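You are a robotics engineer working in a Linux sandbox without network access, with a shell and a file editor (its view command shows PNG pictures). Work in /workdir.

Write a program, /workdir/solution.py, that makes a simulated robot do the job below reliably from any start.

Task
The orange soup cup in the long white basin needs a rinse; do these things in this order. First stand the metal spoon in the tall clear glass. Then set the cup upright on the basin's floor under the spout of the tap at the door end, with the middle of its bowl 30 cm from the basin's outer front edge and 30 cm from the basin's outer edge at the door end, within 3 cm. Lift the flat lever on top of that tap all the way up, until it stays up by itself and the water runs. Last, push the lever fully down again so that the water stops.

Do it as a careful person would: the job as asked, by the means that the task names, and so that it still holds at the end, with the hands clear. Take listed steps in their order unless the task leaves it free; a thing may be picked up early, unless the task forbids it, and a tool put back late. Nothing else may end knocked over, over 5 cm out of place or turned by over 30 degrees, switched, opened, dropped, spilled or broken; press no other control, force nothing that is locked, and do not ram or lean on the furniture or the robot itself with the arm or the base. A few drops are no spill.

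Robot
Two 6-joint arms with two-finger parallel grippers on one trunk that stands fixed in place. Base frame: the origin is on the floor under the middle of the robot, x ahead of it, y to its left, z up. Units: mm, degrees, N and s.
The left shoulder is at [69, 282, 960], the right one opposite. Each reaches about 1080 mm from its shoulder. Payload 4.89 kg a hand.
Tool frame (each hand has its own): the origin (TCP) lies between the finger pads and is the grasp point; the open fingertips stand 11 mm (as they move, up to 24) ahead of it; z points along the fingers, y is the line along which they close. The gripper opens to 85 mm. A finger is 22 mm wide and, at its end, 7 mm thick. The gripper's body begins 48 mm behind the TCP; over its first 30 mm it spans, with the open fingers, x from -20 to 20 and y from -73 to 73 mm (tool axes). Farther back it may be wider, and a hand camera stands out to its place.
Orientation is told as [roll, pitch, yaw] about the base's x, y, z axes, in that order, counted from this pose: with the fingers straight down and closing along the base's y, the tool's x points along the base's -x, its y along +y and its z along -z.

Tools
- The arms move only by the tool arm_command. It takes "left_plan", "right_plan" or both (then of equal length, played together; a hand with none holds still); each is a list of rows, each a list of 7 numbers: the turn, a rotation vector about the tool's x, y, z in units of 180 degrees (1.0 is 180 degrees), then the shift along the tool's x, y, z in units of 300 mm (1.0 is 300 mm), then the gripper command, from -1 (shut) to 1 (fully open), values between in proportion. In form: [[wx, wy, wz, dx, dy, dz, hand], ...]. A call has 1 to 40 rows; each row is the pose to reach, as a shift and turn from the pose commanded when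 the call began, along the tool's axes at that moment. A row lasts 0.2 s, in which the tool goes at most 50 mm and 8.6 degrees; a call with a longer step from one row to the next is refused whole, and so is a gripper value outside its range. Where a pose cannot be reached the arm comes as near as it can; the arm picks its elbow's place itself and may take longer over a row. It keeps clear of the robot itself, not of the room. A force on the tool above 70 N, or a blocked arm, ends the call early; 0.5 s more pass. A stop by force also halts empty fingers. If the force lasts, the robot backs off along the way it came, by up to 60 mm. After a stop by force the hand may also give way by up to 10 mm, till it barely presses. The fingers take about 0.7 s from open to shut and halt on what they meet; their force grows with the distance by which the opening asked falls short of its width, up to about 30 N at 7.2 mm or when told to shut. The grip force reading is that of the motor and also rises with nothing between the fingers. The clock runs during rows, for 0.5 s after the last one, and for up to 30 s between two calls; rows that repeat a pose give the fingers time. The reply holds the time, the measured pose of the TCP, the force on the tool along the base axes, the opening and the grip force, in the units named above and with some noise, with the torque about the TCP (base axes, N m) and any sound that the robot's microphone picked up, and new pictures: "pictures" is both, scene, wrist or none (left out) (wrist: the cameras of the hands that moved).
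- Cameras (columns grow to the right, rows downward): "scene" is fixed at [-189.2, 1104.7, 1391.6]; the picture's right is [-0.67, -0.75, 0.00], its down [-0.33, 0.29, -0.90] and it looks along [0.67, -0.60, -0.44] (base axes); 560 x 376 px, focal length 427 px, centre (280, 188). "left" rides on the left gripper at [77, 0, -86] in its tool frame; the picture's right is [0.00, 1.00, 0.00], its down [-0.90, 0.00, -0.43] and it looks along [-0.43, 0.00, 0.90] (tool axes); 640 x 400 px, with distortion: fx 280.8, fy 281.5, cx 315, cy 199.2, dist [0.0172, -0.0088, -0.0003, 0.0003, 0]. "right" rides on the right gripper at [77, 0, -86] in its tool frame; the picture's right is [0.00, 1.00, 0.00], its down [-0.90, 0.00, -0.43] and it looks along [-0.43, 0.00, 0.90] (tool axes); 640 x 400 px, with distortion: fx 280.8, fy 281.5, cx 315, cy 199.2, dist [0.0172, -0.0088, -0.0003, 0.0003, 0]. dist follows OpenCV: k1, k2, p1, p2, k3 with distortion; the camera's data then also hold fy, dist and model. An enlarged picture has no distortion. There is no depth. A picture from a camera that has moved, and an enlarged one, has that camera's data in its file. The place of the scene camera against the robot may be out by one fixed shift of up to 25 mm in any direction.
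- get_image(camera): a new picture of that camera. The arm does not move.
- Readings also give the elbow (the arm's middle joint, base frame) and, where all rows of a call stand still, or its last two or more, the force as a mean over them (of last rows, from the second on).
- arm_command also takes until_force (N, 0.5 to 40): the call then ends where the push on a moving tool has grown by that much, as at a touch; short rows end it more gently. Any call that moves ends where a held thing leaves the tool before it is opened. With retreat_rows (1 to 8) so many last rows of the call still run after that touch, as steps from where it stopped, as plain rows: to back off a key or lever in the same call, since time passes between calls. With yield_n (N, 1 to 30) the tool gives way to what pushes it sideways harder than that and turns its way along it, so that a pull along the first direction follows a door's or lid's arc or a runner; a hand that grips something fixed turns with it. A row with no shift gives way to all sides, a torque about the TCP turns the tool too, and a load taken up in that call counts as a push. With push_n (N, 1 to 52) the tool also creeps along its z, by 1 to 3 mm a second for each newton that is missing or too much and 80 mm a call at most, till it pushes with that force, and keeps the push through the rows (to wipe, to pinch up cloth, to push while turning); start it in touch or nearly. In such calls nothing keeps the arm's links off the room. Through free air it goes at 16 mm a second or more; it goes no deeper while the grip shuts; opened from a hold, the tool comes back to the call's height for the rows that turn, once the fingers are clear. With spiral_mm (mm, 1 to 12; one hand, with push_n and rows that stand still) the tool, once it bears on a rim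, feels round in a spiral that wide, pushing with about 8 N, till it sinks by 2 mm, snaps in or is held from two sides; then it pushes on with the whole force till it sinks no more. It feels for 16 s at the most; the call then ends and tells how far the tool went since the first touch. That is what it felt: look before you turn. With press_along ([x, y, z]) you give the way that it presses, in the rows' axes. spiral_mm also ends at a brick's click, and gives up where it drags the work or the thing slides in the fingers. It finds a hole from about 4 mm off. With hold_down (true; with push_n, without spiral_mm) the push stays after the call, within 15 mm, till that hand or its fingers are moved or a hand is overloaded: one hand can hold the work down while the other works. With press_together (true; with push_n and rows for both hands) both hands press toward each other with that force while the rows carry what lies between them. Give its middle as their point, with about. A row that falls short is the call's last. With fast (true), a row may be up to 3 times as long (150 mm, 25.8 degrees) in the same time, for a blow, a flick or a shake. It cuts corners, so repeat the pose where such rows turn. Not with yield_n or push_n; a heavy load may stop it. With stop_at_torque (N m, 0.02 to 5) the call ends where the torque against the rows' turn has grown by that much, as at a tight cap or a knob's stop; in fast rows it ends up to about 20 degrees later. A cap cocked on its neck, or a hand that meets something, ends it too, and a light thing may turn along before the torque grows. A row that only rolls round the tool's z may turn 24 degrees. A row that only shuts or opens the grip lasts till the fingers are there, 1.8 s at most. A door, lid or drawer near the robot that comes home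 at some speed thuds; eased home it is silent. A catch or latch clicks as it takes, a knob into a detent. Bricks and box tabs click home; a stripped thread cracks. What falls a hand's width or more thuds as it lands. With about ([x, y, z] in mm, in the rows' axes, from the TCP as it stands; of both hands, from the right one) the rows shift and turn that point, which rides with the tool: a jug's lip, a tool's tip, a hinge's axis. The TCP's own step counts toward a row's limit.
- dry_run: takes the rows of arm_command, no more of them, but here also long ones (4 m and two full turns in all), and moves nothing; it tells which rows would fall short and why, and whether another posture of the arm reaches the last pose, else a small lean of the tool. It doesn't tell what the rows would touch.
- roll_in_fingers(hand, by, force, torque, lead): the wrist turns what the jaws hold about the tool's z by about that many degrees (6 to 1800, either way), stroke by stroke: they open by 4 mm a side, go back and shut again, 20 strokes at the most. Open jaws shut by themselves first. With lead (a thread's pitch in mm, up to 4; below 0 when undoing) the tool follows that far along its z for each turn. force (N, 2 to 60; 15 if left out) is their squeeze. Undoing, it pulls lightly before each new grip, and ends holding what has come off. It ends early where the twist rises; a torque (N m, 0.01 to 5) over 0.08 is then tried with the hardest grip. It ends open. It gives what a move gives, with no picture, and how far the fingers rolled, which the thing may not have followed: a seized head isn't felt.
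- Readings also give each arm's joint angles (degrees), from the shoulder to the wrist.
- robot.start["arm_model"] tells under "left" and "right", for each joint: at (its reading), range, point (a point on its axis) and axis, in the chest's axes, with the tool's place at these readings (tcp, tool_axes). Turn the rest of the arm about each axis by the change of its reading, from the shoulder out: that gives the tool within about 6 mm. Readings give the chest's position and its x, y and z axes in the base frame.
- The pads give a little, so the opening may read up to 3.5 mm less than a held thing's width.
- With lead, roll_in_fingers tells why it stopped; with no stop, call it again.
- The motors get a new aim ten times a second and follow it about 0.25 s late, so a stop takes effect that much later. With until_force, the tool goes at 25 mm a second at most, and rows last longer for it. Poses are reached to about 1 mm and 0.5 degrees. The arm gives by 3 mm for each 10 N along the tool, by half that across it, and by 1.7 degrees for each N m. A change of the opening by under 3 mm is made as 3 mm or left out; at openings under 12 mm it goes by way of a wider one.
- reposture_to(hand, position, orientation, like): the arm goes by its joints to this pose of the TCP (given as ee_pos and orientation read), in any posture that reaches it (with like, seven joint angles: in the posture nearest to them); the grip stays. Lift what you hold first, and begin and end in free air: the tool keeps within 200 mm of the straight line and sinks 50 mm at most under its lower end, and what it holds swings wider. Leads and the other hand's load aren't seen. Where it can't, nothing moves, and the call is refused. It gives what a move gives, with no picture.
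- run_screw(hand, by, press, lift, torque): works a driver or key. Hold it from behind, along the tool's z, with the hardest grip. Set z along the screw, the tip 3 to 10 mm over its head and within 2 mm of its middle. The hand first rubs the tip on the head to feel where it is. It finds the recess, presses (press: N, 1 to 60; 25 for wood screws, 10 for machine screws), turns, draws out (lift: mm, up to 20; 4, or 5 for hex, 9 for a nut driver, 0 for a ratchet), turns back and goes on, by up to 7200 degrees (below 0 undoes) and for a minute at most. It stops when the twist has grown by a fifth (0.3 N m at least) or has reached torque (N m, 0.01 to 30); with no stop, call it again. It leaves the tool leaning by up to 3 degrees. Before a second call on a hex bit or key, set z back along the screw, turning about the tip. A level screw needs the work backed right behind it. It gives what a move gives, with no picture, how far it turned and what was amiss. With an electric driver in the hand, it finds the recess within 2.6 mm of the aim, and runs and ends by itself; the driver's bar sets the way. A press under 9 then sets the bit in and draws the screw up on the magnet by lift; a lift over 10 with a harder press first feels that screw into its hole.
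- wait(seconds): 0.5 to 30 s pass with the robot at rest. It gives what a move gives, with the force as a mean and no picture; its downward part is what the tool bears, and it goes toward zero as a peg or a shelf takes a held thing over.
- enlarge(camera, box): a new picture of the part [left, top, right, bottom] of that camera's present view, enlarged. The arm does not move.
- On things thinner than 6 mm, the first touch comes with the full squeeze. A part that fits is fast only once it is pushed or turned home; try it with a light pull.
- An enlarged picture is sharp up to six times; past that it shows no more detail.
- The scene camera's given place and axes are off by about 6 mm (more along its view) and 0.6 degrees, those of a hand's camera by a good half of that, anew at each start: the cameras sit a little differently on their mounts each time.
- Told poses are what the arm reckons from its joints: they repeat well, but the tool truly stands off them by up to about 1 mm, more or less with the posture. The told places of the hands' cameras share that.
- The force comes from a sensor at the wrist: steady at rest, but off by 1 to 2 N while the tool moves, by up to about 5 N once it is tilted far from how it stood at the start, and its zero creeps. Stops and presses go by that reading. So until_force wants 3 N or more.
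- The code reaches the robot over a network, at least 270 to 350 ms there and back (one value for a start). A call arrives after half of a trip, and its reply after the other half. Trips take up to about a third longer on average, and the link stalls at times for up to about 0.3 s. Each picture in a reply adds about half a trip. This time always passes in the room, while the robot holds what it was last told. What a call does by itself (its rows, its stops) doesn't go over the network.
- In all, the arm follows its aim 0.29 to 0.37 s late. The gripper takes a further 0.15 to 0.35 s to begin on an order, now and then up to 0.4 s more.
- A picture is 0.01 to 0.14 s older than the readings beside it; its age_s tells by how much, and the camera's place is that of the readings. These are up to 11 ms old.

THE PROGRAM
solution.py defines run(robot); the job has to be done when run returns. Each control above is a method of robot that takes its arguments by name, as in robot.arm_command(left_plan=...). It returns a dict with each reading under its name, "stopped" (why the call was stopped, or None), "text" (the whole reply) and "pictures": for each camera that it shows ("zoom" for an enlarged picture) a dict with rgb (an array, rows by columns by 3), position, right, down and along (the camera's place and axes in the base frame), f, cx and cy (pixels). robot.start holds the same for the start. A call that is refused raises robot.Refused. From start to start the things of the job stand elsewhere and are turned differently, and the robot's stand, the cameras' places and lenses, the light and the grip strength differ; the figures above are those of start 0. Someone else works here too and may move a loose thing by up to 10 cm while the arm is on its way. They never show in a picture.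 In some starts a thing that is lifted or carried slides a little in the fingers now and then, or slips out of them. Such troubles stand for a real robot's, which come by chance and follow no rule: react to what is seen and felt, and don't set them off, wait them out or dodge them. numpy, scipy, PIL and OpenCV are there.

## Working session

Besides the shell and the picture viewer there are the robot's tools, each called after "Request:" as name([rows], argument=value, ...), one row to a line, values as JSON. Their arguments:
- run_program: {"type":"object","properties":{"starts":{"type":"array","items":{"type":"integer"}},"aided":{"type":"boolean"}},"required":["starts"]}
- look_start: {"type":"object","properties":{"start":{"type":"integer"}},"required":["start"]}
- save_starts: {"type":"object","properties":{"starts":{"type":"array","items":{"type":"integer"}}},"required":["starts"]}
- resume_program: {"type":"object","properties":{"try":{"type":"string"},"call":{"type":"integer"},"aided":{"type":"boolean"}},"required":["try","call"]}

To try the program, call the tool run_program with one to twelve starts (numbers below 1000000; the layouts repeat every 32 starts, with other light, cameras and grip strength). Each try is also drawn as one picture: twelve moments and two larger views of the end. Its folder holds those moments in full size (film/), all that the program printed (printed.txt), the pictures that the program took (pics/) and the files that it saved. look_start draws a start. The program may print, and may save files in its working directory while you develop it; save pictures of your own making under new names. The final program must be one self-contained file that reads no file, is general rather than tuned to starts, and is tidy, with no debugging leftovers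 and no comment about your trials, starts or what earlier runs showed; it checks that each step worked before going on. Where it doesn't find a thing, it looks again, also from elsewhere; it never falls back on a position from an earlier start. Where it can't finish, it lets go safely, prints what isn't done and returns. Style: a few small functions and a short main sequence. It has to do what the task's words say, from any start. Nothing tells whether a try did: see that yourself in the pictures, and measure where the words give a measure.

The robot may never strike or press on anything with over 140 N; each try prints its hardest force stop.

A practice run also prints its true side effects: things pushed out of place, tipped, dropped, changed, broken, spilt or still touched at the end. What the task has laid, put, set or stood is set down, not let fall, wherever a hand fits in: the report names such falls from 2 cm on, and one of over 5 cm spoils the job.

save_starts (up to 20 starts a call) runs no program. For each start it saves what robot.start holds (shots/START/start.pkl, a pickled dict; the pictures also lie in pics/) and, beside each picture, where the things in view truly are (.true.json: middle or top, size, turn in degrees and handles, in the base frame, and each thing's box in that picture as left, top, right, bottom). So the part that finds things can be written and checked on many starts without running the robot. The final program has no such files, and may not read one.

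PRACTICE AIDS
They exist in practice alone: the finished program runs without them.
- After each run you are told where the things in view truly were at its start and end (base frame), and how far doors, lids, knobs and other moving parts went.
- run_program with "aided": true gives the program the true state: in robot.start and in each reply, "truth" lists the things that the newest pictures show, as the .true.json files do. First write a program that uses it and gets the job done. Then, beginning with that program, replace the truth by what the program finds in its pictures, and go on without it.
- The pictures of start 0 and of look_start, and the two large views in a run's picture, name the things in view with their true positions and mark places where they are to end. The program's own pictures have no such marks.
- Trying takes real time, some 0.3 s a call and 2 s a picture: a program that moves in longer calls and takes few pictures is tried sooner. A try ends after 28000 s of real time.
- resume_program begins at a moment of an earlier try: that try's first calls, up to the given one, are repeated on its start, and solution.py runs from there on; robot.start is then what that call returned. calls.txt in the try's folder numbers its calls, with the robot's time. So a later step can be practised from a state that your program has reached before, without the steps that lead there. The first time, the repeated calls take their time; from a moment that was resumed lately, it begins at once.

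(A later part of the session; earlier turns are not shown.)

View /workdir/runs/025_start1256/film.png

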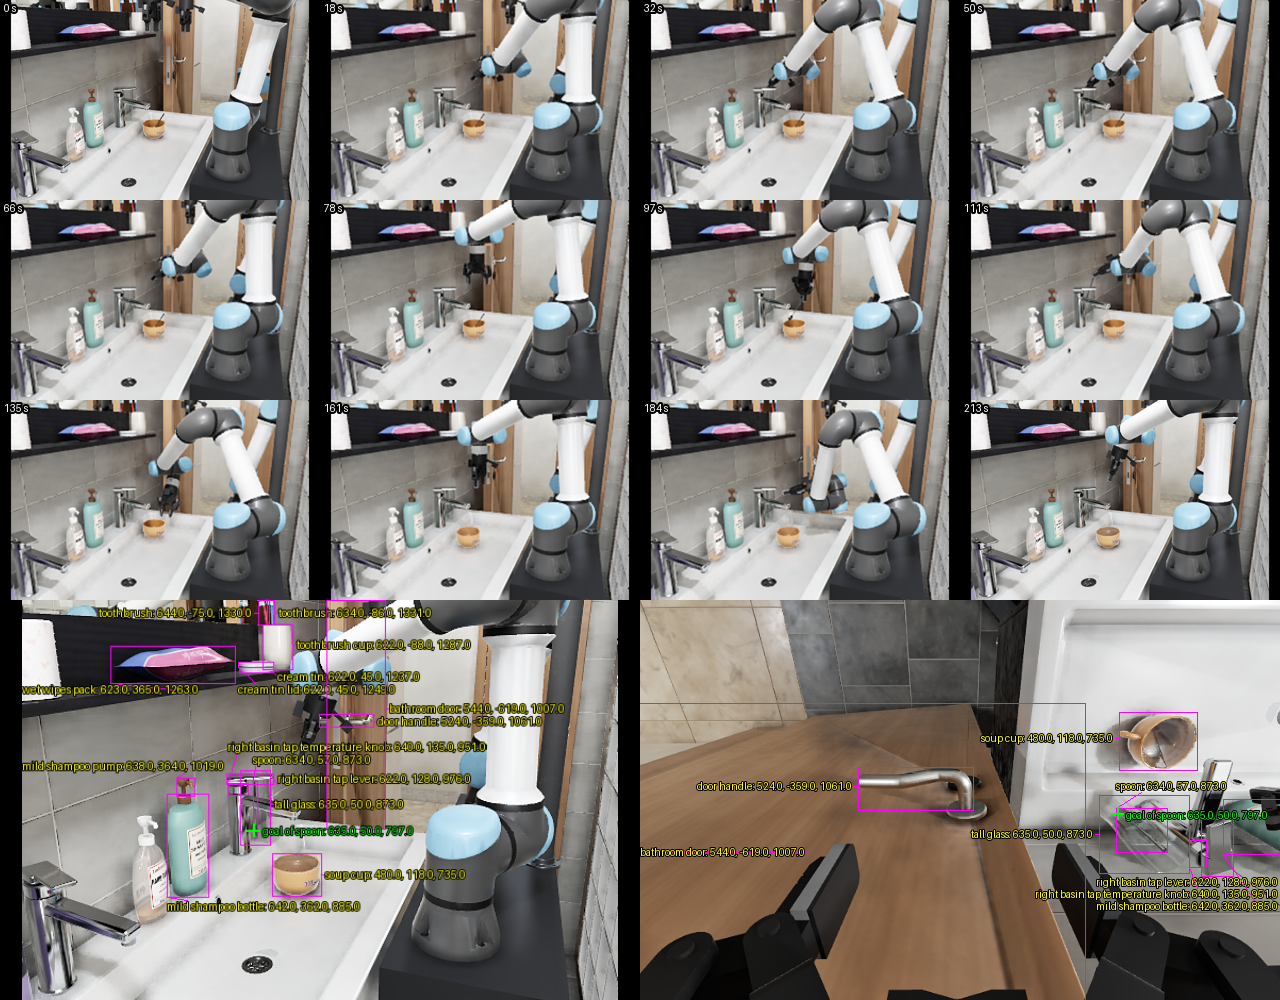

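View /workdir/runs/025_start1053/film.png

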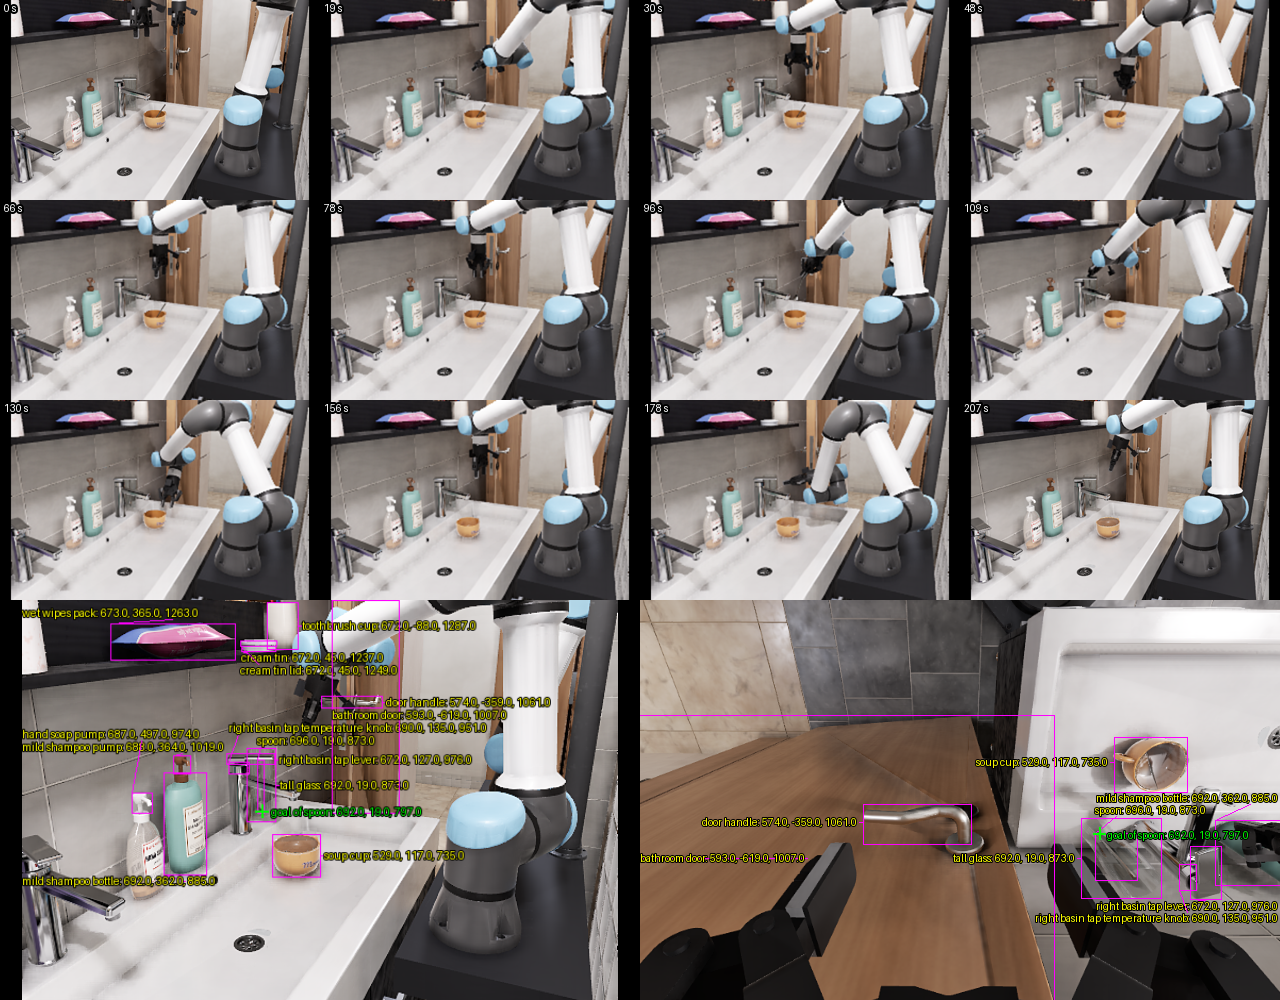

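View /workdir/runs/025_start1173/film.png

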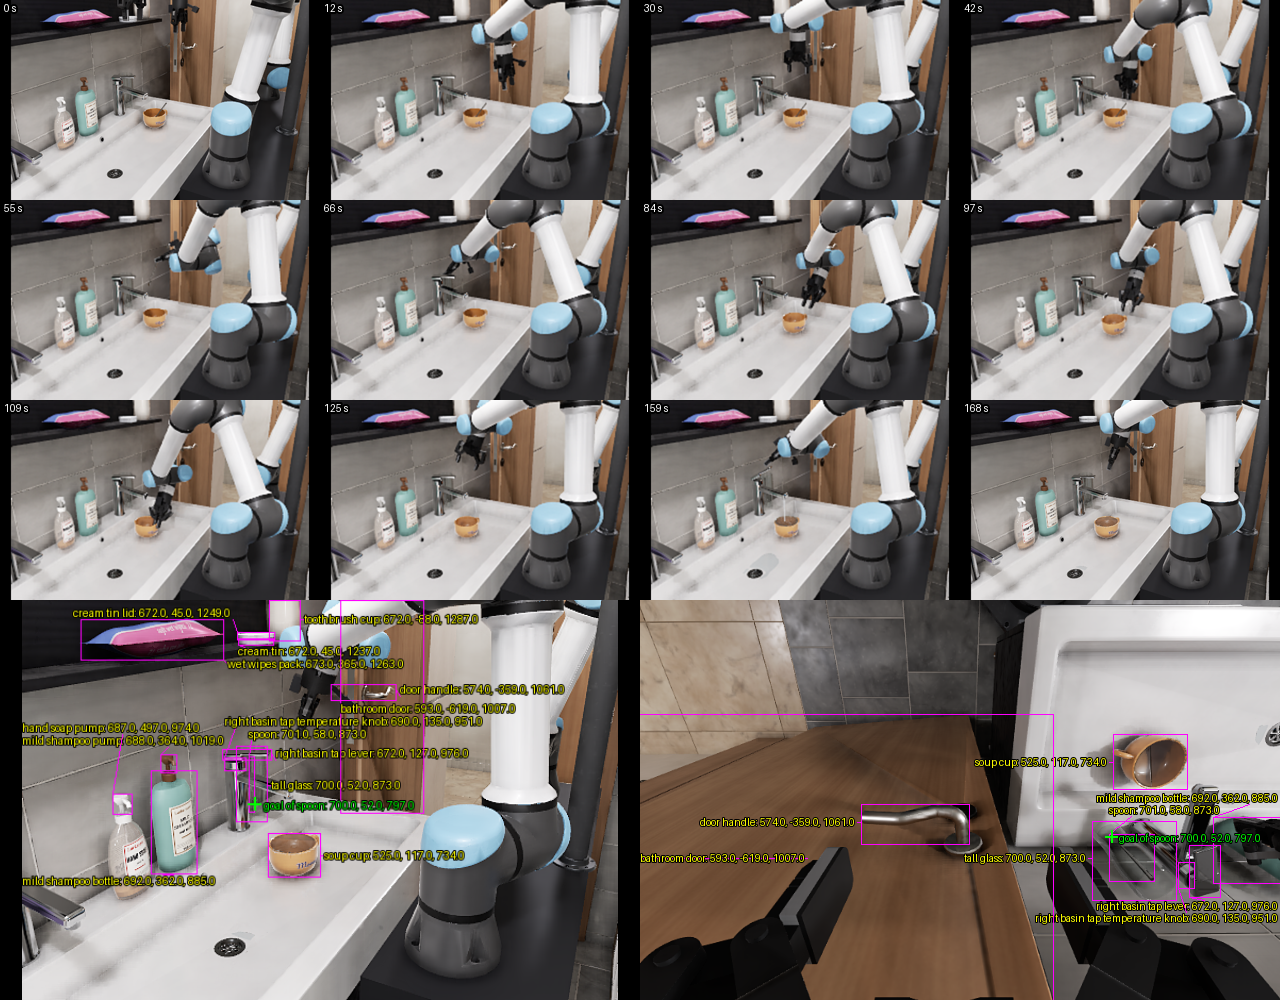

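Request:
run_program(starts=[20000,31009,42018,53027,64044,75053,86062,97071,108112,219122,330131,441140], aided=false)

```text
start 20000: the program ran to its end; ended at 161 s after 80 calls; force stops 0; side effects: none; picture: runs/026_start20000/film.png
truly, at the start (base frame, mm): spoon middle [538.0, 1.0, 755.0], turned 71.0 degrees; tall glass middle [712.0, -76.0, 873.0], turned -122.0 degrees; soup cup middle [539.0, 9.0, 736.0], turned -108.0 degrees; trough basin top [460.0, 450.0, 697.0], turned 180.0 degrees; right basin tap lever middle [672.0, 128.0, 976.0], turned to -0.0 degrees (shut 0.0, open 28.0); door handle middle [574.0, -359.0, 1061.0], turned to -0.0 degrees (shut 0.0, open 35.0); toothbrush cup middle [672.0, -88.0, 1287.0], turned -172.0 degrees; toothbrush middle [684.0, -87.0, 1331.0], turned 50.0 degrees; toothbrush middle [694.0, -76.0, 1330.0], turned 9.0 degrees; wet wipes pack middle [673.0, 365.0, 1263.0], turned -90.0 degrees; cream tin middle [672.0, 45.0, 1237.0], turned 180.0 degrees; cream tin lid middle [672.0, 45.0, 1249.0], turned 180.0 degrees; mild shampoo pump middle [688.0, 364.0, 1019.0], slid to -0.0 (shut 0.0, open 14.0); right basin tap temperature knob middle [690.0, 135.0, 951.0], turned to -22.0 degrees (shut -50.0, open 50.0)
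truly, at the end (base frame, mm): spoon middle [699.0, -77.0, 871.0], turned 2.0 degrees; tall glass middle [712.0, -76.0, 873.0], turned -122.0 degrees; soup cup middle [526.0, 116.0, 734.0], turned -104.0 degrees; trough basin top [460.0, 450.0, 697.0], turned 180.0 degrees; right basin tap lever middle [672.0, 127.0, 976.0], turned to -0.0 degrees (shut 0.0, open 28.0); right basin tap temperature knob middle [690.0, 135.0, 951.0], turned to -22.4 degrees (shut -50.0, open 50.0); cream tin middle [672.0, 45.0, 1237.0], turned 180.0 degrees; cream tin lid middle [672.0, 45.0, 1249.0], turned 180.0 degrees; door handle middle [574.0, -359.0, 1061.0], turned to -0.0 degrees (shut 0.0, open 35.0); mild shampoo pump middle [688.0, 364.0, 1019.0], slid to -0.0 (shut 0.0, open 14.0); toothbrush cup middle [672.0, -88.0, 1287.0], turned -172.0 degrees; mild shampoo bottle middle [692.0, 362.0, 885.0], turned -88.0 degrees; toothbrush middle [684.0, -87.0, 1331.0], turned 50.0 degrees; toothbrush middle [694.0, -76.0, 1330.0], turned 9.0 degrees; wet wipes pack middle [673.0, 365.0, 1263.0], turned -90.0 degrees; hand soap pump middle [687.0, 497.0, 974.0], slid to -0.0 (shut 0.0, open 14.0)
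truly, parts that move: right basin tap lever turns from 0 (shut) to 28 (open) degrees: -0 at the start, -0 to 28 on the way, -0 at the end; door handle turns from 0 (shut) to 35 (open) degrees: -0 at the start, -0 to -0 on the way, -0 at the end; mild shampoo pump slides from 0 (shut) to 14 (open) mm: -0 at the start, -0 to -0 on the way, -0 at the end; right basin tap temperature knob turns from -50 (shut) to 50 (open) degrees: -22 at the start, -22.5 to -22 on the way, -22.4 at the end; bathroom door turns from 0 (shut) to 88 (open) degrees: 85.6 at the start, 85.6 to 85.6 on the way, 85.6 at the end; hand soap pump slides from 0 (shut) to 14 (open) mm: -0 at the start, -0 to -0 on the way, -0 at the end
Done: the spoon stands in the glass, the cup is rinsed and the tap is shut.

start 31009: the program ran to its end; ended at 164 s after 81 calls; force stops 0; side effects: none; picture: runs/026_start31009/film.png
truly, at the start (base frame, mm): spoon middle [488.0, 1.0, 755.0], turned 71.0 degrees; tall glass middle [651.0, -5.0, 873.0], turned -176.0 degrees; soup cup middle [489.0, 9.0, 736.0], turned -108.0 degrees; trough basin top [410.0, 450.0, 697.0], turned 180.0 degrees; right basin tap lever middle [622.0, 128.0, 976.0], turned to -0.0 degrees (shut 0.0, open 28.0); wet wipes pack middle [623.0, 365.0, 1263.0], turned -90.0 degrees; toothbrush cup middle [622.0, -88.0, 1287.0], turned -172.0 degrees; cream tin lid middle [622.0, 45.0, 1249.0], turned 180.0 degrees; cream tin middle [622.0, 45.0, 1237.0], turned 180.0 degrees; door handle middle [524.0, -359.0, 1061.0], turned to -0.0 degrees (shut 0.0, open 35.0); mild shampoo pump middle [638.0, 364.0, 1019.0], slid to -0.0 (shut 0.0, open 14.0); right basin tap temperature knob middle [640.0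, 135.0, 951.0], turned to -22.0 degrees (shut -50.0, open 50.0)
truly, at the end (base frame, mm): spoon middle [659.0, -5.0, 873.0], turned -3.0 degrees; tall glass middle [651.0, -5.0, 873.0], turned -176.0 degrees; soup cup middle [478.0, 116.0, 734.0], turned -100.0 degrees; trough basin top [410.0, 450.0, 697.0], turned 180.0 degrees; right basin tap lever middle [622.0, 127.0, 976.0], turned to -0.0 degrees (shut 0.0, open 28.0); right basin tap temperature knob middle [640.0, 135.0, 951.0], turned to -22.3 degrees (shut -50.0, open 50.0); cream tin middle [622.0, 45.0, 1237.0], turned 180.0 degrees; cream tin lid middle [622.0, 45.0, 1249.0], turned 180.0 degrees; door handle middle [524.0, -359.0, 1061.0], turned to -0.0 degrees (shut 0.0, open 35.0); mild shampoo pump middle [638.0, 364.0, 1019.0], slid to -0.0 (shut 0.0, open 14.0); toothbrush cup middle [622.0, -88.0, 1287.0], turned -172.0 degrees; mild shampoo bottle middle [642.0, 362.0, 885.0], turned -88.0 degrees; wet wipes pack middle [623.0, 365.0, 1263.0], turned -90.0 degrees; bathroom door middle [543.0, -619.0, 1007.0], turned to 85.6 degrees (shut 0.0, open 88.0); hand soap pump middle [637.0, 497.0, 974.0], slid to -0.0 (shut 0.0, open 14.0)
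truly, parts that move: right basin tap lever turns from 0 (shut) to 28 (open) degrees: -0 at the start, -0 to 28 on the way, -0 at the end; door handle turns from 0 (shut) to 35 (open) degrees: -0 at the start, -0 to -0 on the way, -0 at the end; mild shampoo pump slides from 0 (shut) to 14 (open) mm: -0 at the start, -0 to -0 on the way, -0 at the end; right basin tap temperature knob turns from -50 (shut) to 50 (open) degrees: -22 at the start, -22.3 to -22 on the way, -22.3 at the end; bathroom door turns from 0 (shut) to 88 (open) degrees: 85.6 at the start, 85.6 to 85.6 on the way, 85.6 at the end; vanity upper right drawer slides from 0 (shut) to 370 (open) mm: 0 at the start, 0 to 0 on the way, 0 at the end; hand soap pump slides from 0 (shut) to 14 (open) mm: -0 at the start, -0 to -0 on the way, -0 at the end
Done: the spoon stands in the glass, the cup is rinsed and the tap is shut.

start 42018: the program ran to its end; ended at 248 s after 133 calls; force stops 0; side effects: none; picture: runs/026_start42018/film.png
truly, at the start (base frame, mm): spoon middle [488.0, 1.0, 755.0], turned 71.0 degrees; tall glass middle [638.0, -27.0, 873.0], turned 74.0 degrees; soup cup middle [489.0, 9.0, 736.0], turned -108.0 degrees; trough basin top [410.0, 450.0, 697.0], turned -180.0 degrees; right basin tap lever middle [622.0, 128.0, 976.0], turned to -0.0 degrees (shut 0.0, open 28.0); toothbrush cup middle [622.0, -88.0, 1287.0], turned -172.0 degrees; wet wipes pack middle [623.0, 365.0, 1263.0], turned -90.0 degrees; cream tin middle [622.0, 45.0, 1237.0], turned 180.0 degrees; cream tin lid middle [622.0, 45.0, 1249.0], turned 180.0 degrees; door handle middle [524.0, -359.0, 1061.0], turned to -0.0 degrees (shut 0.0, open 35.0); mild shampoo pump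 middle [638.0, 364.0, 1019.0], slid to -0.0 (shut 0.0, open 14.0); right basin tap temperature knob middle [640.0, 135.0, 951.0], turned to -22.0 degrees (shut -50.0, open 50.0)
truly, at the end (base frame, mm): spoon middle [654.0, -25.0, 872.0], turned -179.0 degrees; tall glass middle [638.0, -27.0, 873.0], turned 73.0 degrees; soup cup middle [480.0, 118.0, 735.0], turned -101.0 degrees; trough basin top [410.0, 450.0, 697.0], turned -180.0 degrees; right basin tap lever middle [622.0, 128.0, 976.0], turned to -0.0 degrees (shut 0.0, open 28.0); right basin tap temperature knob middle [640.0, 135.0, 951.0], turned to -22.1 degrees (shut -50.0, open 50.0); cream tin middle [622.0, 45.0, 1237.0], turned 180.0 degrees; cream tin lid middle [622.0, 45.0, 1249.0], turned 180.0 degrees; door handle middle [524.0, -359.0, 1061.0], turned to -0.0 degrees (shut 0.0, open 35.0); mild shampoo pump middle [638.0, 364.0, 1019.0], slid to -0.0 (shut 0.0, open 14.0); toothbrush cup middle [622.0, -88.0, 1287.0], turned -172.0 degrees; toothbrush middle [634.0, -86.0, 1331.0], turned 50.0 degrees; toothbrush middle [644.0, -75.0, 1330.0], turned 9.0 degrees; mild shampoo bottle middle [642.0, 362.0, 885.0], turned -88.0 degrees; wet wipes pack middle [623.0, 365.0, 1263.0], turned -90.0 degrees; bathroom door middle [544.0, -619.0, 1007.0], turned to 85.6 degrees (shut 0.0, open 88.0)
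truly, parts that move: right basin tap lever turns from 0 (shut) to 28 (open) degrees: -0 at the start, -0 to 28 on the way, -0 at the end; door handle turns from 0 (shut) to 35 (open) degrees: -0 at the start, -0 to -0 on the way, -0 at the end; mild shampoo pump slides from 0 (shut) to 14 (open) mm: -0 at the start, -0 to -0 on the way, -0 at the end; right basin tap temperature knob turns from -50 (shut) to 50 (open) degrees: -22 at the start, -22.1 to -22 on the way, -22.1 at the end; bathroom door turns from 0 (shut) to 88 (open) degrees: 85.6 at the start, 85.6 to 85.6 on the way, 85.6 at the end; hand soap pump slides from 0 (shut) to 14 (open) mm: -0 at the start, -0 to -0 on the way, -0 at the end
stand_spoon: stopped in row 5 (left hand): the held thing left the tool; the commanded pose is now the measured one
stand_spoon: stopped in row 6 (left hand): the held thing left the tool; the commanded pose is now the measured one
Done: the spoon stands in the glass, the cup is rinsed and the tap is shut.

start 53027: the program ran to its end; ended at 180 s after 90 calls; force stops 0; side effects: none; picture: runs/026_start53027/film.png
truly, at the start (base frame, mm): spoon middle [538.0, -49.0, 755.0], turned 71.0 degrees; tall glass middle [712.0, -181.0, 873.0], turned 71.0 degrees; soup cup middle [539.0, -41.0, 736.0], turned -108.0 degrees; trough basin top [460.0, 400.0, 697.0], turned -180.0 degrees; right basin tap lever middle [672.0, 78.0, 976.0], turned to -0.0 degrees (shut 0.0, open 28.0); wet wipes pack middle [673.0, 315.0, 1263.0], turned -90.0 degrees; toothbrush cup middle [672.0, -138.0, 1287.0], turned -172.0 degrees; cream tin lid middle [672.0, -5.0, 1249.0], turned 180.0 degrees; cream tin middle [672.0, -5.0, 1237.0], turned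 180.0 degrees; mild shampoo pump middle [688.0, 314.0, 1019.0], slid to -0.0 (shut 0.0, open 14.0); door handle middle [574.0, -409.0, 1061.0], turned to -0.0 degrees (shut 0.0, open 35.0); right basin tap temperature knob middle [690.0, 85.0, 951.0], turned to -22.0 degrees (shut -50.0, open 50.0)
truly, at the end (base frame, mm): spoon middle [699.0, -181.0, 871.0], turned 0.0 degrees; tall glass middle [712.0, -181.0, 873.0], turned 71.0 degrees; soup cup middle [526.0, 69.0, 734.0], turned -102.0 degrees; trough basin top [460.0, 400.0, 697.0], turned -180.0 degrees; right basin tap lever middle [672.0, 78.0, 976.0], turned to -0.0 degrees (shut 0.0, open 28.0); right basin tap temperature knob middle [690.0, 85.0, 951.0], turned to -22.5 degrees (shut -50.0, open 50.0); cream tin middle [672.0, -5.0, 1237.0], turned 180.0 degrees; cream tin lid middle [672.0, -5.0, 1249.0], turned 180.0 degrees; door handle middle [574.0, -409.0, 1061.0], turned to -0.0 degrees (shut 0.0, open 35.0); mild shampoo pump middle [688.0, 314.0, 1019.0], slid to -0.0 (shut 0.0, open 14.0); toothbrush cup middle [672.0, -138.0, 1287.0], turned -172.0 degrees; toothbrush middle [684.0, -136.0, 1331.0], turned 50.0 degrees; mild shampoo bottle middle [692.0, 312.0, 885.0], turned -88.0 degrees; toothbrush middle [694.0, -125.0, 1330.0], turned 9.0 degrees; wet wipes pack middle [673.0, 315.0, 1263.0], turned -90.0 degrees; hand soap pump middle [687.0, 447.0, 974.0], slid to -0.0 (shut 0.0, open 14.0)
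truly, parts that move: right basin tap lever turns from 0 (shut) to 28 (open) degrees: -0 at the start, -0 to 28 on the way, -0 at the end; mild shampoo pump slides from 0 (shut) to 14 (open) mm: -0 at the start, -0 to -0 on the way, -0 at the end; door handle turns from 0 (shut) to 35 (open) degrees: -0 at the start, -0 to -0 on the way, -0 at the end; right basin tap temperature knob turns from -50 (shut) to 50 (open) degrees: -22 at the start, -22.5 to -22 on the way, -22.5 at the end; vanity upper right drawer slides from 0 (shut) to 370 (open) mm: 0 at the start, 0 to 0 on the way, 0 at the end; hand soap pump slides from 0 (shut) to 14 (open) mm: -0 at the start, -0 to -0 on the way, -0 at the end
place_cup: the fingers met something on the way to the cup
Done: the spoon stands in the glass, the cup is rinsed and the tap is shut.

start 64044: the program ran to its end; ended at 175 s after 87 calls; force stops 0; side effects: none; picture: runs/026_start64044/film.png
truly, at the start (base frame, mm): spoon middle [538.0, 1.0, 755.0], turned 71.0 degrees; tall glass middle [674.0, -15.0, 873.0], turned -176.0 degrees; soup cup middle [539.0, 9.0, 736.0], turned -108.0 degrees; trough basin top [460.0, 450.0, 697.0], turned 180.0 degrees; right basin tap lever middle [672.0, 128.0, 976.0], turned to -0.0 degrees (shut 0.0, open 28.0); wet wipes pack middle [673.0, 365.0, 1263.0], turned -90.0 degrees; toothbrush cup middle [672.0, -88.0, 1287.0], turned -172.0 degrees; cream tin lid middle [672.0, 45.0, 1249.0], turned 180.0 degrees; cream tin middle [672.0, 45.0, 1237.0], turned 180.0 degrees; mild shampoo pump middle [688.0, 364.0, 1019.0], slid to -0.0 (shut 0.0, open 14.0); door handle middle [574.0, -359.0, 1061.0], turned to -0.0 degrees (shut 0.0, open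 35.0); right basin tap temperature knob middle [690.0, 135.0, 951.0], turned to -22.0 degrees (shut -50.0, open 50.0)
truly, at the end (base frame, mm): spoon middle [679.0, -15.0, 873.0], turned 179.0 degrees; tall glass middle [674.0, -15.0, 873.0], turned -176.0 degrees; soup cup middle [527.0, 116.0, 734.0], turned -102.0 degrees; trough basin top [460.0, 450.0, 697.0], turned 180.0 degrees; right basin tap lever middle [672.0, 127.0, 976.0], turned to -0.0 degrees (shut 0.0, open 28.0); right basin tap temperature knob middle [690.0, 135.0, 951.0], turned to -22.3 degrees (shut -50.0, open 50.0); cream tin middle [672.0, 45.0, 1237.0], turned 180.0 degrees; cream tin lid middle [672.0, 45.0, 1249.0], turned 180.0 degrees; door handle middle [574.0, -359.0, 1061.0], turned to -0.0 degrees (shut 0.0, open 35.0); mild shampoo pump middle [688.0, 364.0, 1019.0], slid to -0.0 (shut 0.0, open 14.0); toothbrush cup middle [672.0, -88.0, 1287.0], turned -172.0 degrees; mild shampoo bottle middle [692.0, 362.0, 885.0], turned -88.0 degrees; wet wipes pack middle [673.0, 365.0, 1263.0], turned -90.0 degrees; hand soap pump middle [687.0, 497.0, 974.0], slid to -0.0 (shut 0.0, open 14.0); bathroom door middle [593.0, -619.0, 1007.0], turned to 85.6 degrees (shut 0.0, open 88.0)
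truly, parts that move: right basin tap lever turns from 0 (shut) to 28 (open) degrees: -0 at the start, -0 to 28 on the way, -0 at the end; mild shampoo pump slides from 0 (shut) to 14 (open) mm: -0 at the start, -0 to -0 on the way, -0 at the end; door handle turns from 0 (shut) to 35 (open) degrees: -0 at the start, -0 to -0 on the way, -0 at the end; right basin tap temperature knob turns from -50 (shut) to 50 (open) degrees: -22 at the start, -22.3 to -21.8 on the way, -22.3 at the end; bathroom door turns from 0 (shut) to 88 (open) degrees: 85.6 at the start, 85.6 to 85.6 on the way, 85.6 at the end; vanity upper right drawer slides from 0 (shut) to 370 (open) mm: 0 at the start, 0 to 0 on the way, 0 at the end; hand soap pump slides from 0 (shut) to 14 (open) mm: -0 at the start, -0 to -0 on the way, -0 at the end
place_cup: the cup is not where it was
Done: the spoon stands in the glass, the cup is rinsed and the tap is shut.

start 75053: the program ran to its end; ended at 164 s after 81 calls; force stops 0; side effects: none; picture: runs/026_start75053/film.png
truly, at the start (base frame, mm): spoon middle [488.0, 1.0, 755.0], turned 71.0 degrees; tall glass middle [655.0, -30.0, 873.0], turned -142.0 degrees; soup cup middle [489.0, 9.0, 736.0], turned -108.0 degrees; trough basin top [410.0, 450.0, 697.0], turned 180.0 degrees; right basin tap lever middle [622.0, 128.0, 976.0], turned to -0.0 degrees (shut 0.0, open 28.0); wet wipes pack middle [623.0, 365.0, 1263.0], turned -90.0 degrees; toothbrush cup middle [622.0, -88.0, 1287.0], turned -172.0 degrees; cream tin lid middle [622.0, 45.0, 1249.0], turned 180.0 degrees; cream tin middle [622.0, 45.0, 1237.0], turned 180.0 degrees; door handle middle [524.0, -359.0, 1061.0], turned to -0.0 degrees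 (shut 0.0, open 35.0); mild shampoo pump middle [638.0, 364.0, 1019.0], slid to -0.0 (shut 0.0, open 14.0); right basin tap temperature knob middle [640.0, 135.0, 951.0], turned to -22.0 degrees (shut -50.0, open 50.0); hand soap pump middle [637.0, 497.0, 974.0], slid to -0.0 (shut 0.0, open 14.0)
truly, at the end (base frame, mm): spoon middle [660.0, -26.0, 873.0], turned 0.0 degrees; tall glass middle [655.0, -30.0, 873.0], turned -142.0 degrees; soup cup middle [477.0, 116.0, 734.0], turned -103.0 degrees; trough basin top [410.0, 450.0, 697.0], turned 180.0 degrees; right basin tap lever middle [622.0, 127.0, 976.0], turned to -0.0 degrees (shut 0.0, open 28.0); right basin tap temperature knob middle [640.0, 135.0, 951.0], turned to -22.6 degrees (shut -50.0, open 50.0); cream tin middle [622.0, 45.0, 1237.0], turned 180.0 degrees; cream tin lid middle [622.0, 45.0, 1249.0], turned 180.0 degrees; door handle middle [524.0, -359.0, 1061.0], turned to -0.0 degrees (shut 0.0, open 35.0); toothbrush cup middle [622.0, -88.0, 1287.0], turned -172.0 degrees; mild shampoo bottle middle [642.0, 362.0, 885.0], turned -88.0 degrees; wet wipes pack middle [623.0, 365.0, 1263.0], turned -90.0 degrees; bathroom door middle [543.0, -619.0, 1007.0], turned to 85.6 degrees (shut 0.0, open 88.0); hand soap pump middle [637.0, 497.0, 974.0], slid to -0.0 (shut 0.0, open 14.0)
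truly, parts that move: right basin tap lever turns from 0 (shut) to 28 (open) degrees: -0 at the start, -0 to 28 on the way, -0 at the end; door handle turns from 0 (shut) to 35 (open) degrees: -0 at the start, -0 to -0 on the way, -0 at the end; mild shampoo pump slides from 0 (shut) to 14 (open) mm: -0 at the start, -0 to -0 on the way, -0 at the end; right basin tap temperature knob turns from -50 (shut) to 50 (open) degrees: -22 at the start, -22.6 to -22 on the way, -22.6 at the end; hand soap pump slides from 0 (shut) to 14 (open) mm: -0 at the start, -0 to -0 on the way, -0 at the end; bathroom door turns from 0 (shut) to 88 (open) degrees: 85.6 at the start, 85.6 to 85.6 on the way, 85.6 at the end
Done: the spoon stands in the glass, the cup is rinsed and the tap is shut.

start 86062: the program ran to its end; ended at 168 s after 80 calls; force stops 0; side effects: none; picture: runs/026_start86062/film.png
truly, at the start (base frame, mm): spoon middle [538.0, 1.0, 755.0], turned 71.0 degrees; tall glass middle [685.0, -82.0, 873.0], turned -105.0 degrees; soup cup middle [539.0, 9.0, 736.0], turned -108.0 degrees; trough basin top [460.0, 450.0, 697.0], turned -180.0 degrees; right basin tap lever middle [672.0, 128.0, 976.0], turned to -0.0 degrees (shut 0.0, open 28.0); wet wipes pack middle [673.0, 365.0, 1263.0], turned -90.0 degrees; toothbrush cup middle [672.0, -88.0, 1287.0], turned -172.0 degrees; cream tin lid middle [672.0, 45.0, 1249.0], turned 180.0 degrees; cream tin middle [672.0, 45.0, 1237.0], turned 180.0 degrees; mild shampoo pump middle [688.0, 364.0, 1019.0], slid to -0.0 (shut 0.0, open 14.0); door handle middle [574.0, -359.0, 1061.0], turned to -0.0 degrees (shut 0.0, open 35.0); right basin tap temperature knob middle [690.0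, 135.0, 951.0], turned to -22.0 degrees (shut -50.0, open 50.0); hand soap pump middle [687.0, 497.0, 974.0], slid to -0.0 (shut 0.0, open 14.0); mild shampoo bottle middle [692.0, 362.0, 885.0], turned -88.0 degrees
truly, at the end (base frame, mm): spoon middle [689.0, -82.0, 873.0], turned 1.0 degrees; tall glass middle [685.0, -82.0, 873.0], turned -105.0 degrees; soup cup middle [527.0, 115.0, 734.0], turned -102.0 degrees; trough basin top [460.0, 450.0, 697.0], turned -180.0 degrees; right basin tap lever middle [672.0, 128.0, 976.0], turned to -0.0 degrees (shut 0.0, open 28.0); right basin tap temperature knob middle [690.0, 135.0, 951.0], turned to -22.2 degrees (shut -50.0, open 50.0); cream tin middle [672.0, 45.0, 1237.0], turned 180.0 degrees; cream tin lid middle [672.0, 45.0, 1249.0], turned 180.0 degrees; door handle middle [574.0, -359.0, 1061.0], turned to -0.0 degrees (shut 0.0, open 35.0); mild shampoo pump middle [688.0, 364.0, 1019.0], slid to -0.0 (shut 0.0, open 14.0); toothbrush cup middle [672.0, -88.0, 1287.0], turned -172.0 degrees; mild shampoo bottle middle [692.0, 362.0, 885.0], turned -88.0 degrees; wet wipes pack middle [673.0, 365.0, 1263.0], turned -90.0 degrees; hand soap pump middle [687.0, 497.0, 974.0], slid to -0.0 (shut 0.0, open 14.0); bathroom door middle [594.0, -619.0, 1007.0], turned to 85.6 degrees (shut 0.0, open 88.0)
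truly, parts that move: right basin tap lever turns from 0 (shut) to 28 (open) degrees: -0 at the start, -0 to 28 on the way, -0 at the end; mild shampoo pump slides from 0 (shut) to 14 (open) mm: -0 at the start, -0 to -0 on the way, -0 at the end; door handle turns from 0 (shut) to 35 (open) degrees: -0 at the start, -0 to -0 on the way, -0 at the end; right basin tap temperature knob turns from -50 (shut) to 50 (open) degrees: -22 at the start, -22.4 to -22 on the way, -22.2 at the end; hand soap pump slides from 0 (shut) to 14 (open) mm: -0 at the start, -0 to -0 on the way, -0 at the end; bathroom door turns from 0 (shut) to 88 (open) degrees: 85.6 at the start, 85.6 to 85.6 on the way, 85.6 at the end; vanity upper right drawer slides from 0 (shut) to 370 (open) mm: 0 at the start, 0 to 0 on the way, 0 at the end
Done: the spoon stands in the glass, the cup is rinsed and the tap is shut.

start 97071: the program ran to its end; ended at 161 s after 80 calls; force stops 0; side effects: none; picture: runs/026_start97071/film.png
truly, at the start (base frame, mm): spoon middle [488.0, -49.0, 755.0], turned 71.0 degrees; tall glass middle [650.0, -123.0, 873.0], turned 60.0 degrees; soup cup middle [489.0, -41.0, 736.0], turned -108.0 degrees; trough basin top [410.0, 400.0, 697.0], turned -180.0 degrees; right basin tap lever middle [622.0, 78.0, 976.0], turned to -0.0 degrees (shut 0.0, open 28.0); toothbrush cup middle [622.0, -138.0, 1287.0], turned -172.0 degrees; wet wipes pack middle [623.0, 315.0, 1263.0], turned -90.0 degrees; toothbrush middle [644.0, -125.0, 1330.0], turned 9.0 degrees; cream tin lid middle [622.0, -5.0, 1249.0], turned 180.0 degrees; cream tin middle [622.0, -5.0, 1237.0], turned 180.0 degrees; door handle middle [524.0, -409.0, 1061.0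], turned to -0.0 degrees (shut 0.0, open 35.0); mild shampoo pump middle [638.0, 314.0, 1019.0], slid to -0.0 (shut 0.0, open 14.0); right basin tap temperature knob middle [640.0, 85.0, 951.0], turned to -22.0 degrees (shut -50.0, open 50.0); hand soap pump middle [637.0, 447.0, 974.0], slid to -0.0 (shut 0.0, open 14.0)
truly, at the end (base frame, mm): spoon middle [655.0, -119.0, 873.0], turned -1.0 degrees; tall glass middle [650.0, -123.0, 873.0], turned 60.0 degrees; soup cup middle [477.0, 66.0, 734.0], turned -104.0 degrees; trough basin top [410.0, 400.0, 697.0], turned -180.0 degrees; right basin tap lever middle [622.0, 78.0, 976.0], turned to -0.0 degrees (shut 0.0, open 28.0); right basin tap temperature knob middle [640.0, 85.0, 951.0], turned to -22.9 degrees (shut -50.0, open 50.0); cream tin middle [622.0, -5.0, 1237.0], turned 180.0 degrees; cream tin lid middle [622.0, -5.0, 1249.0], turned 180.0 degrees; door handle middle [524.0, -409.0, 1061.0], turned to -0.0 degrees (shut 0.0, open 35.0); toothbrush cup middle [622.0, -138.0, 1287.0], turned -172.0 degrees; toothbrush middle [634.0, -136.0, 1331.0], turned 50.0 degrees; mild shampoo pump middle [638.0, 314.0, 1019.0], slid to -0.0 (shut 0.0, open 14.0); toothbrush middle [644.0, -125.0, 1330.0], turned 9.0 degrees; mild shampoo bottle middle [642.0, 312.0, 885.0], turned -88.0 degrees; wet wipes pack middle [623.0, 315.0, 1263.0], turned -90.0 degrees; hand soap pump middle [637.0, 447.0, 974.0], slid to -0.0 (shut 0.0, open 14.0)
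truly, parts that move: right basin tap lever turns from 0 (shut) to 28 (open) degrees: -0 at the start, -0 to 28 on the way, -0 at the end; door handle turns from 0 (shut) to 35 (open) degrees: -0 at the start, -0 to -0 on the way, -0 at the end; mild shampoo pump slides from 0 (shut) to 14 (open) mm: -0 at the start, -0 to -0 on the way, -0 at the end; right basin tap temperature knob turns from -50 (shut) to 50 (open) degrees: -22 at the start, -22.9 to -22 on the way, -22.9 at the end; hand soap pump slides from 0 (shut) to 14 (open) mm: -0 at the start, -0 to -0 on the way, -0 at the end
Done: the spoon stands in the glass, the cup is rinsed and the tap is shut.

start 108112: the program ran to its end; ended at 160 s after 81 calls; force stops 0; side effects: none; picture: runs/026_start108112/film.png
truly, at the start (base frame, mm): spoon middle [488.0, 1.0, 755.0], turned 71.0 degrees; tall glass middle [651.0, -66.0, 873.0], turned -1.0 degrees; soup cup middle [489.0, 9.0, 736.0], turned -108.0 degrees; trough basin top [410.0, 450.0, 697.0], turned -180.0 degrees; right basin tap lever middle [622.0, 128.0, 976.0], turned to -0.0 degrees (shut 0.0, open 28.0); wet wipes pack middle [623.0, 365.0, 1263.0], turned -90.0 degrees; toothbrush cup middle [622.0, -88.0, 1287.0], turned -172.0 degrees; cream tin lid middle [622.0, 45.0, 1249.0], turned 180.0 degrees; cream tin middle [622.0, 45.0, 1237.0], turned 180.0 degrees; door handle middle [524.0, -359.0, 1061.0], turned to -0.0 degrees (shut 0.0, open 35.0); mild shampoo pump middle [638.0, 364.0, 1019.0], slid to -0.0 (shut 0.0, open 14.0); right basin tap temperature knob middle [640.0, 135.0, 951.0], turned to -22.0 degrees (shut -50.0, open 50.0)
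truly, at the end (base frame, mm): spoon middle [655.0, -62.0, 873.0], turned 0.0 degrees; tall glass middle [651.0, -66.0, 873.0], turned -1.0 degrees; soup cup middle [479.0, 118.0, 734.0], turned -100.0 degrees; trough basin top [410.0, 450.0, 697.0], turned -180.0 degrees; right basin tap lever middle [622.0, 128.0, 976.0], turned to -0.0 degrees (shut 0.0, open 28.0); right basin tap temperature knob middle [640.0, 135.0, 951.0], turned to -22.7 degrees (shut -50.0, open 50.0); cream tin middle [622.0, 45.0, 1237.0], turned 180.0 degrees; cream tin lid middle [622.0, 45.0, 1249.0], turned 180.0 degrees; door handle middle [524.0, -359.0, 1061.0], turned to -0.0 degrees (shut 0.0, open 35.0); mild shampoo pump middle [638.0, 364.0, 1019.0], slid to -0.0 (shut 0.0, open 14.0); toothbrush cup middle [622.0, -88.0, 1287.0], turned -172.0 degrees; mild shampoo bottle middle [642.0, 362.0, 885.0], turned -88.0 degrees; wet wipes pack middle [623.0, 365.0, 1263.0], turned -90.0 degrees; bathroom door middle [544.0, -619.0, 1007.0], turned to 85.6 degrees (shut 0.0, open 88.0); hand soap pump middle [637.0, 497.0, 974.0], slid to -0.0 (shut 0.0, open 14.0)
truly, parts that move: right basin tap lever turns from 0 (shut) to 28 (open) degrees: -0 at the start, -0 to 28 on the way, -0 at the end; door handle turns from 0 (shut) to 35 (open) degrees: -0 at the start, -0 to -0 on the way, -0 at the end; mild shampoo pump slides from 0 (shut) to 14 (open) mm: -0 at the start, -0 to -0 on the way, -0 at the end; right basin tap temperature knob turns from -50 (shut) to 50 (open) degrees: -22 at the start, -22.7 to -22 on the way, -22.7 at the end; bathroom door turns from 0 (shut) to 88 (open) degrees: 85.6 at the start, 85.6 to 85.6 on the way, 85.6 at the end; hand soap pump slides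 from 0 (shut) to 14 (open) mm: -0 at the start, -0 to -0 on the way, -0 at the end
Done: the spoon stands in the glass, the cup is rinsed and the tap is shut.

start 219122: the program ran to its end; ended at 164 s after 80 calls; force stops 0; side effects: none; picture: runs/026_start219122/film.png
truly, at the start (base frame, mm): spoon middle [538.0, 51.0, 755.0], turned 71.0 degrees; tall glass middle [697.0, -31.0, 873.0], turned -83.0 degrees; soup cup middle [539.0, 59.0, 736.0], turned -108.0 degrees; trough basin top [460.0, 500.0, 697.0], turned 180.0 degrees; right basin tap lever middle [672.0, 178.0, 976.0], turned to -0.0 degrees (shut 0.0, open 28.0); toothbrush cup middle [672.0, -38.0, 1287.0], turned -172.0 degrees; wet wipes pack middle [673.0, 415.0, 1263.0], turned -90.0 degrees; cream tin middle [672.0, 95.0, 1237.0], turned 180.0 degrees; door handle middle [574.0, -309.0, 1061.0], turned to -0.0 degrees (shut 0.0, open 35.0); cream tin lid middle [672.0, 95.0, 1249.0], turned 180.0 degrees; mild shampoo pump middle [688.0, 414.0, 1019.0], slid to -0.0 (shut 0.0, open 14.0); right basin tap temperature knob middle [690.0, 185.0, 951.0], turned to -22.0 degrees (shut -50.0, open 50.0); hand soap pump middle [687.0, 547.0, 974.0], slid to -0.0 (shut 0.0, open 14.0)
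truly, at the end (base frame, mm): spoon middle [683.0, -32.0, 871.0], turned -2.0 degrees; tall glass middle [697.0, -31.0, 873.0], turned -83.0 degrees; soup cup middle [525.0, 167.0, 734.0], turned -103.0 degrees; trough basin top [460.0, 500.0, 697.0], turned 180.0 degrees; right basin tap lever middle [672.0, 177.0, 976.0], turned to -0.0 degrees (shut 0.0, open 28.0); right basin tap temperature knob middle [690.0, 185.0, 951.0], turned to -22.7 degrees (shut -50.0, open 50.0); cream tin middle [672.0, 95.0, 1237.0], turned 180.0 degrees; cream tin lid middle [672.0, 95.0, 1249.0], turned 180.0 degrees; door handle middle [574.0, -309.0, 1061.0], turned to -0.0 degrees (shut 0.0, open 35.0); toothbrush cup middle [672.0, -38.0, 1287.0], turned -172.0 degrees; mild shampoo bottle middle [692.0, 412.0, 885.0], turned -88.0 degrees; wet wipes pack middle [673.0, 415.0, 1263.0], turned -90.0 degrees; bathroom door middle [593.0, -569.0, 1007.0], turned to 85.6 degrees (shut 0.0, open 88.0); hand soap pump middle [687.0, 547.0, 974.0], slid to -0.0 (shut 0.0, open 14.0)
truly, parts that move: right basin tap lever turns from 0 (shut) to 28 (open) degrees: -0 at the start, -0 to 28 on the way, -0 at the end; door handle turns from 0 (shut) to 35 (open) degrees: -0 at the start, -0 to -0 on the way, -0 at the end; mild shampoo pump slides from 0 (shut) to 14 (open) mm: -0 at the start, -0 to -0 on the way, -0 at the end; right basin tap temperature knob turns from -50 (shut) to 50 (open) degrees: -22 at the start, -22.7 to -22 on the way, -22.7 at the end; hand soap pump slides from 0 (shut) to 14 (open) mm: -0 at the start, -0 to -0 on the way, -0 at the end; bathroom door turns from 0 (shut) to 88 (open) degrees: 85.6 at the start, 85.6 to 85.6 on the way, 85.6 at the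 end; vanity upper right drawer slides from 0 (shut) to 370 (open) mm: 0 at the start, 0 to 0 on the way, 0 at the end
Done: the spoon stands in the glass, the cup is rinsed and the tap is shut.

start 330131: the program ran to its end; ended at 173 s after 86 calls; force stops 0; side effects: none; picture: runs/026_start330131/film.png
truly, at the start (base frame, mm): spoon middle [538.0, 1.0, 755.0], turned 71.0 degrees; tall glass middle [688.0, -97.0, 873.0], turned -103.0 degrees; soup cup middle [539.0, 9.0, 736.0], turned -108.0 degrees; trough basin top [460.0, 450.0, 697.0], turned 180.0 degrees; right basin tap lever middle [672.0, 128.0, 976.0], turned to -0.0 degrees (shut 0.0, open 28.0); wet wipes pack middle [673.0, 365.0, 1263.0], turned -90.0 degrees; toothbrush cup middle [672.0, -88.0, 1287.0], turned -172.0 degrees; toothbrush middle [684.0, -87.0, 1331.0], turned 50.0 degrees; toothbrush middle [694.0, -76.0, 1330.0], turned 9.0 degrees; cream tin middle [672.0, 45.0, 1237.0], turned 180.0 degrees; cream tin lid middle [672.0, 45.0, 1249.0], turned 180.0 degrees; door handle middle [574.0, -359.0, 1061.0], turned to -0.0 degrees (shut 0.0, open 35.0); mild shampoo pump middle [688.0, 364.0, 1019.0], slid to -0.0 (shut 0.0, open 14.0); hand soap pump middle [687.0, 497.0, 974.0], slid to -0.0 (shut 0.0, open 14.0); right basin tap temperature knob middle [690.0, 135.0, 951.0], turned to -22.0 degrees (shut -50.0, open 50.0); mild shampoo bottle middle [692.0, 362.0, 885.0], turned -88.0 degrees
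truly, at the end (base frame, mm): spoon middle [692.0, -97.0, 873.0], turned -179.0 degrees; tall glass middle [688.0, -97.0, 873.0], turned -103.0 degrees; soup cup middle [527.0, 117.0, 734.0], turned -103.0 degrees; trough basin top [460.0, 450.0, 697.0], turned 180.0 degrees; right basin tap lever middle [672.0, 128.0, 976.0], turned to -0.0 degrees (shut 0.0, open 28.0); right basin tap temperature knob middle [690.0, 135.0, 951.0], turned to -21.9 degrees (shut -50.0, open 50.0); cream tin middle [672.0, 45.0, 1237.0], turned 180.0 degrees; cream tin lid middle [672.0, 45.0, 1249.0], turned 180.0 degrees; door handle middle [574.0, -359.0, 1061.0], turned to -0.0 degrees (shut 0.0, open 35.0); mild shampoo pump middle [688.0, 364.0, 1019.0], slid to -0.0 (shut 0.0, open 14.0); toothbrush cup middle [672.0, -88.0, 1287.0], turned -172.0 degrees; mild shampoo bottle middle [692.0, 362.0, 885.0], turned -88.0 degrees; toothbrush middle [684.0, -87.0, 1331.0], turned 50.0 degrees; toothbrush middle [694.0, -76.0, 1330.0], turned 9.0 degrees; wet wipes pack middle [673.0, 365.0, 1263.0], turned -90.0 degrees; hand soap pump middle [687.0, 497.0, 974.0], slid to -0.0 (shut 0.0, open 14.0)
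truly, parts that move: right basin tap lever turns from 0 (shut) to 28 (open) degrees: -0 at the start, -0 to 28 on the way, -0 at the end; door handle turns from 0 (shut) to 35 (open) degrees: -0 at the start, -0 to -0 on the way, -0 at the end; mild shampoo pump slides from 0 (shut) to 14 (open) mm: -0 at the start, -0 to -0 on the way, -0 at the end; hand soap pump slides from 0 (shut) to 14 (open) mm: -0 at the start, -0 to -0 on the way, -0 at the end; right basin tap temperature knob turns from -50 (shut) to 50 (open) degrees: -22 at the start, -22 to -21.9 on the way, -21.9 at the end; bathroom door turns from 0 (shut) to 88 (open) degrees: 85.6 at the start, 85.6 to 85.6 on the way, 85.6 at the end; vanity upper right drawer slides from 0 (shut) to 370 (open) mm: 0 at the start, 0 to 0 on the way, 0 at the end
place_cup: the cup is not where it was
Done: the spoon stands in the glass, the cup is rinsed and the tap is shut.

start 441140: the program ran to its end; ended at 170 s after 80 calls; force stops 0; side effects: none; picture: runs/026_start441140/film.png
truly, at the start (base frame, mm): spoon middle [538.0, 51.0, 755.0], turned 71.0 degrees; tall glass middle [686.0, -37.0, 873.0], turned 41.0 degrees; soup cup middle [539.0, 59.0, 736.0], turned -108.0 degrees; trough basin top [460.0, 500.0, 697.0], turned 180.0 degrees; right basin tap lever middle [672.0, 178.0, 976.0], turned to -0.0 degrees (shut 0.0, open 28.0); wet wipes pack middle [673.0, 415.0, 1263.0], turned -90.0 degrees; mild shampoo pump middle [688.0, 414.0, 1019.0], slid to -0.0 (shut 0.0, open 14.0); toothbrush cup middle [672.0, -38.0, 1287.0], turned -172.0 degrees; cream tin middle [672.0, 95.0, 1237.0], turned 180.0 degrees; cream tin lid middle [672.0, 95.0, 1249.0], turned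 180.0 degrees; hand soap pump middle [687.0, 547.0, 974.0], slid to -0.0 (shut 0.0, open 14.0); door handle middle [574.0, -309.0, 1061.0], turned to -0.0 degrees (shut 0.0, open 35.0); right basin tap temperature knob middle [690.0, 185.0, 951.0], turned to -22.0 degrees (shut -50.0, open 50.0); mild shampoo bottle middle [692.0, 412.0, 885.0], turned -88.0 degrees; hand soap bottle middle [692.0, 545.0, 862.0], turned -85.0 degrees; toilet roll middle [673.0, 797.0, 1282.0], turned -80.0 degrees
truly, at the end (base frame, mm): spoon middle [672.0, -37.0, 871.0], turned 1.0 degrees; tall glass middle [686.0, -37.0, 873.0], turned 41.0 degrees; soup cup middle [526.0, 169.0, 734.0], turned -99.0 degrees; trough basin top [460.0, 500.0, 697.0], turned 180.0 degrees; right basin tap lever middle [672.0, 177.0, 976.0], turned to -0.0 degrees (shut 0.0, open 28.0); right basin tap temperature knob middle [690.0, 185.0, 951.0], turned to -22.4 degrees (shut -50.0, open 50.0); cream tin middle [672.0, 95.0, 1237.0], turned 180.0 degrees; cream tin lid middle [672.0, 95.0, 1249.0], turned 180.0 degrees; door handle middle [574.0, -309.0, 1061.0], turned to -0.0 degrees (shut 0.0, open 35.0); mild shampoo pump middle [688.0, 414.0, 1019.0], slid to -0.0 (shut 0.0, open 14.0); toothbrush cup middle [672.0, -38.0, 1287.0], turned -172.0 degrees; mild shampoo bottle middle [692.0, 412.0, 885.0], turned -88.0 degrees; wet wipes pack middle [673.0, 415.0, 1263.0], turned -90.0 degrees; bathroom door middle [593.0, -569.0, 1007.0], turned to 85.6 degrees (shut 0.0, open 88.0); hand soap pump middle [687.0, 547.0, 974.0], slid to -0.0 (shut 0.0, open 14.0)
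truly, parts that move: right basin tap lever turns from 0 (shut) to 28 (open) degrees: -0 at the start, -0 to 28 on the way, -0 at the end; mild shampoo pump slides from 0 (shut) to 14 (open) mm: -0 at the start, -0 to -0 on the way, -0 at the end; hand soap pump slides from 0 (shut) to 14 (open) mm: -0 at the start, -0 to -0 on the way, -0 at the end; door handle turns from 0 (shut) to 35 (open) degrees: -0 at the start, -0 to -0 on the way, -0 at the end; right basin tap temperature knob turns from -50 (shut) to 50 (open) degrees: -22 at the start, -22.4 to -22 on the way, -22.4 at the end; bathroom door turns from 0 (shut) to 88 (open) degrees: 85.6 at the start, 85.6 to 85.6 on the way, 85.6 at the end; vanity upper right drawer slides from 0 (shut) to 370 (open) mm: 0 at the start, 0 to 0 on the way, 0 at the end
Done: the spoon stands in the glass, the cup is rinsed and the tap is shut.
```

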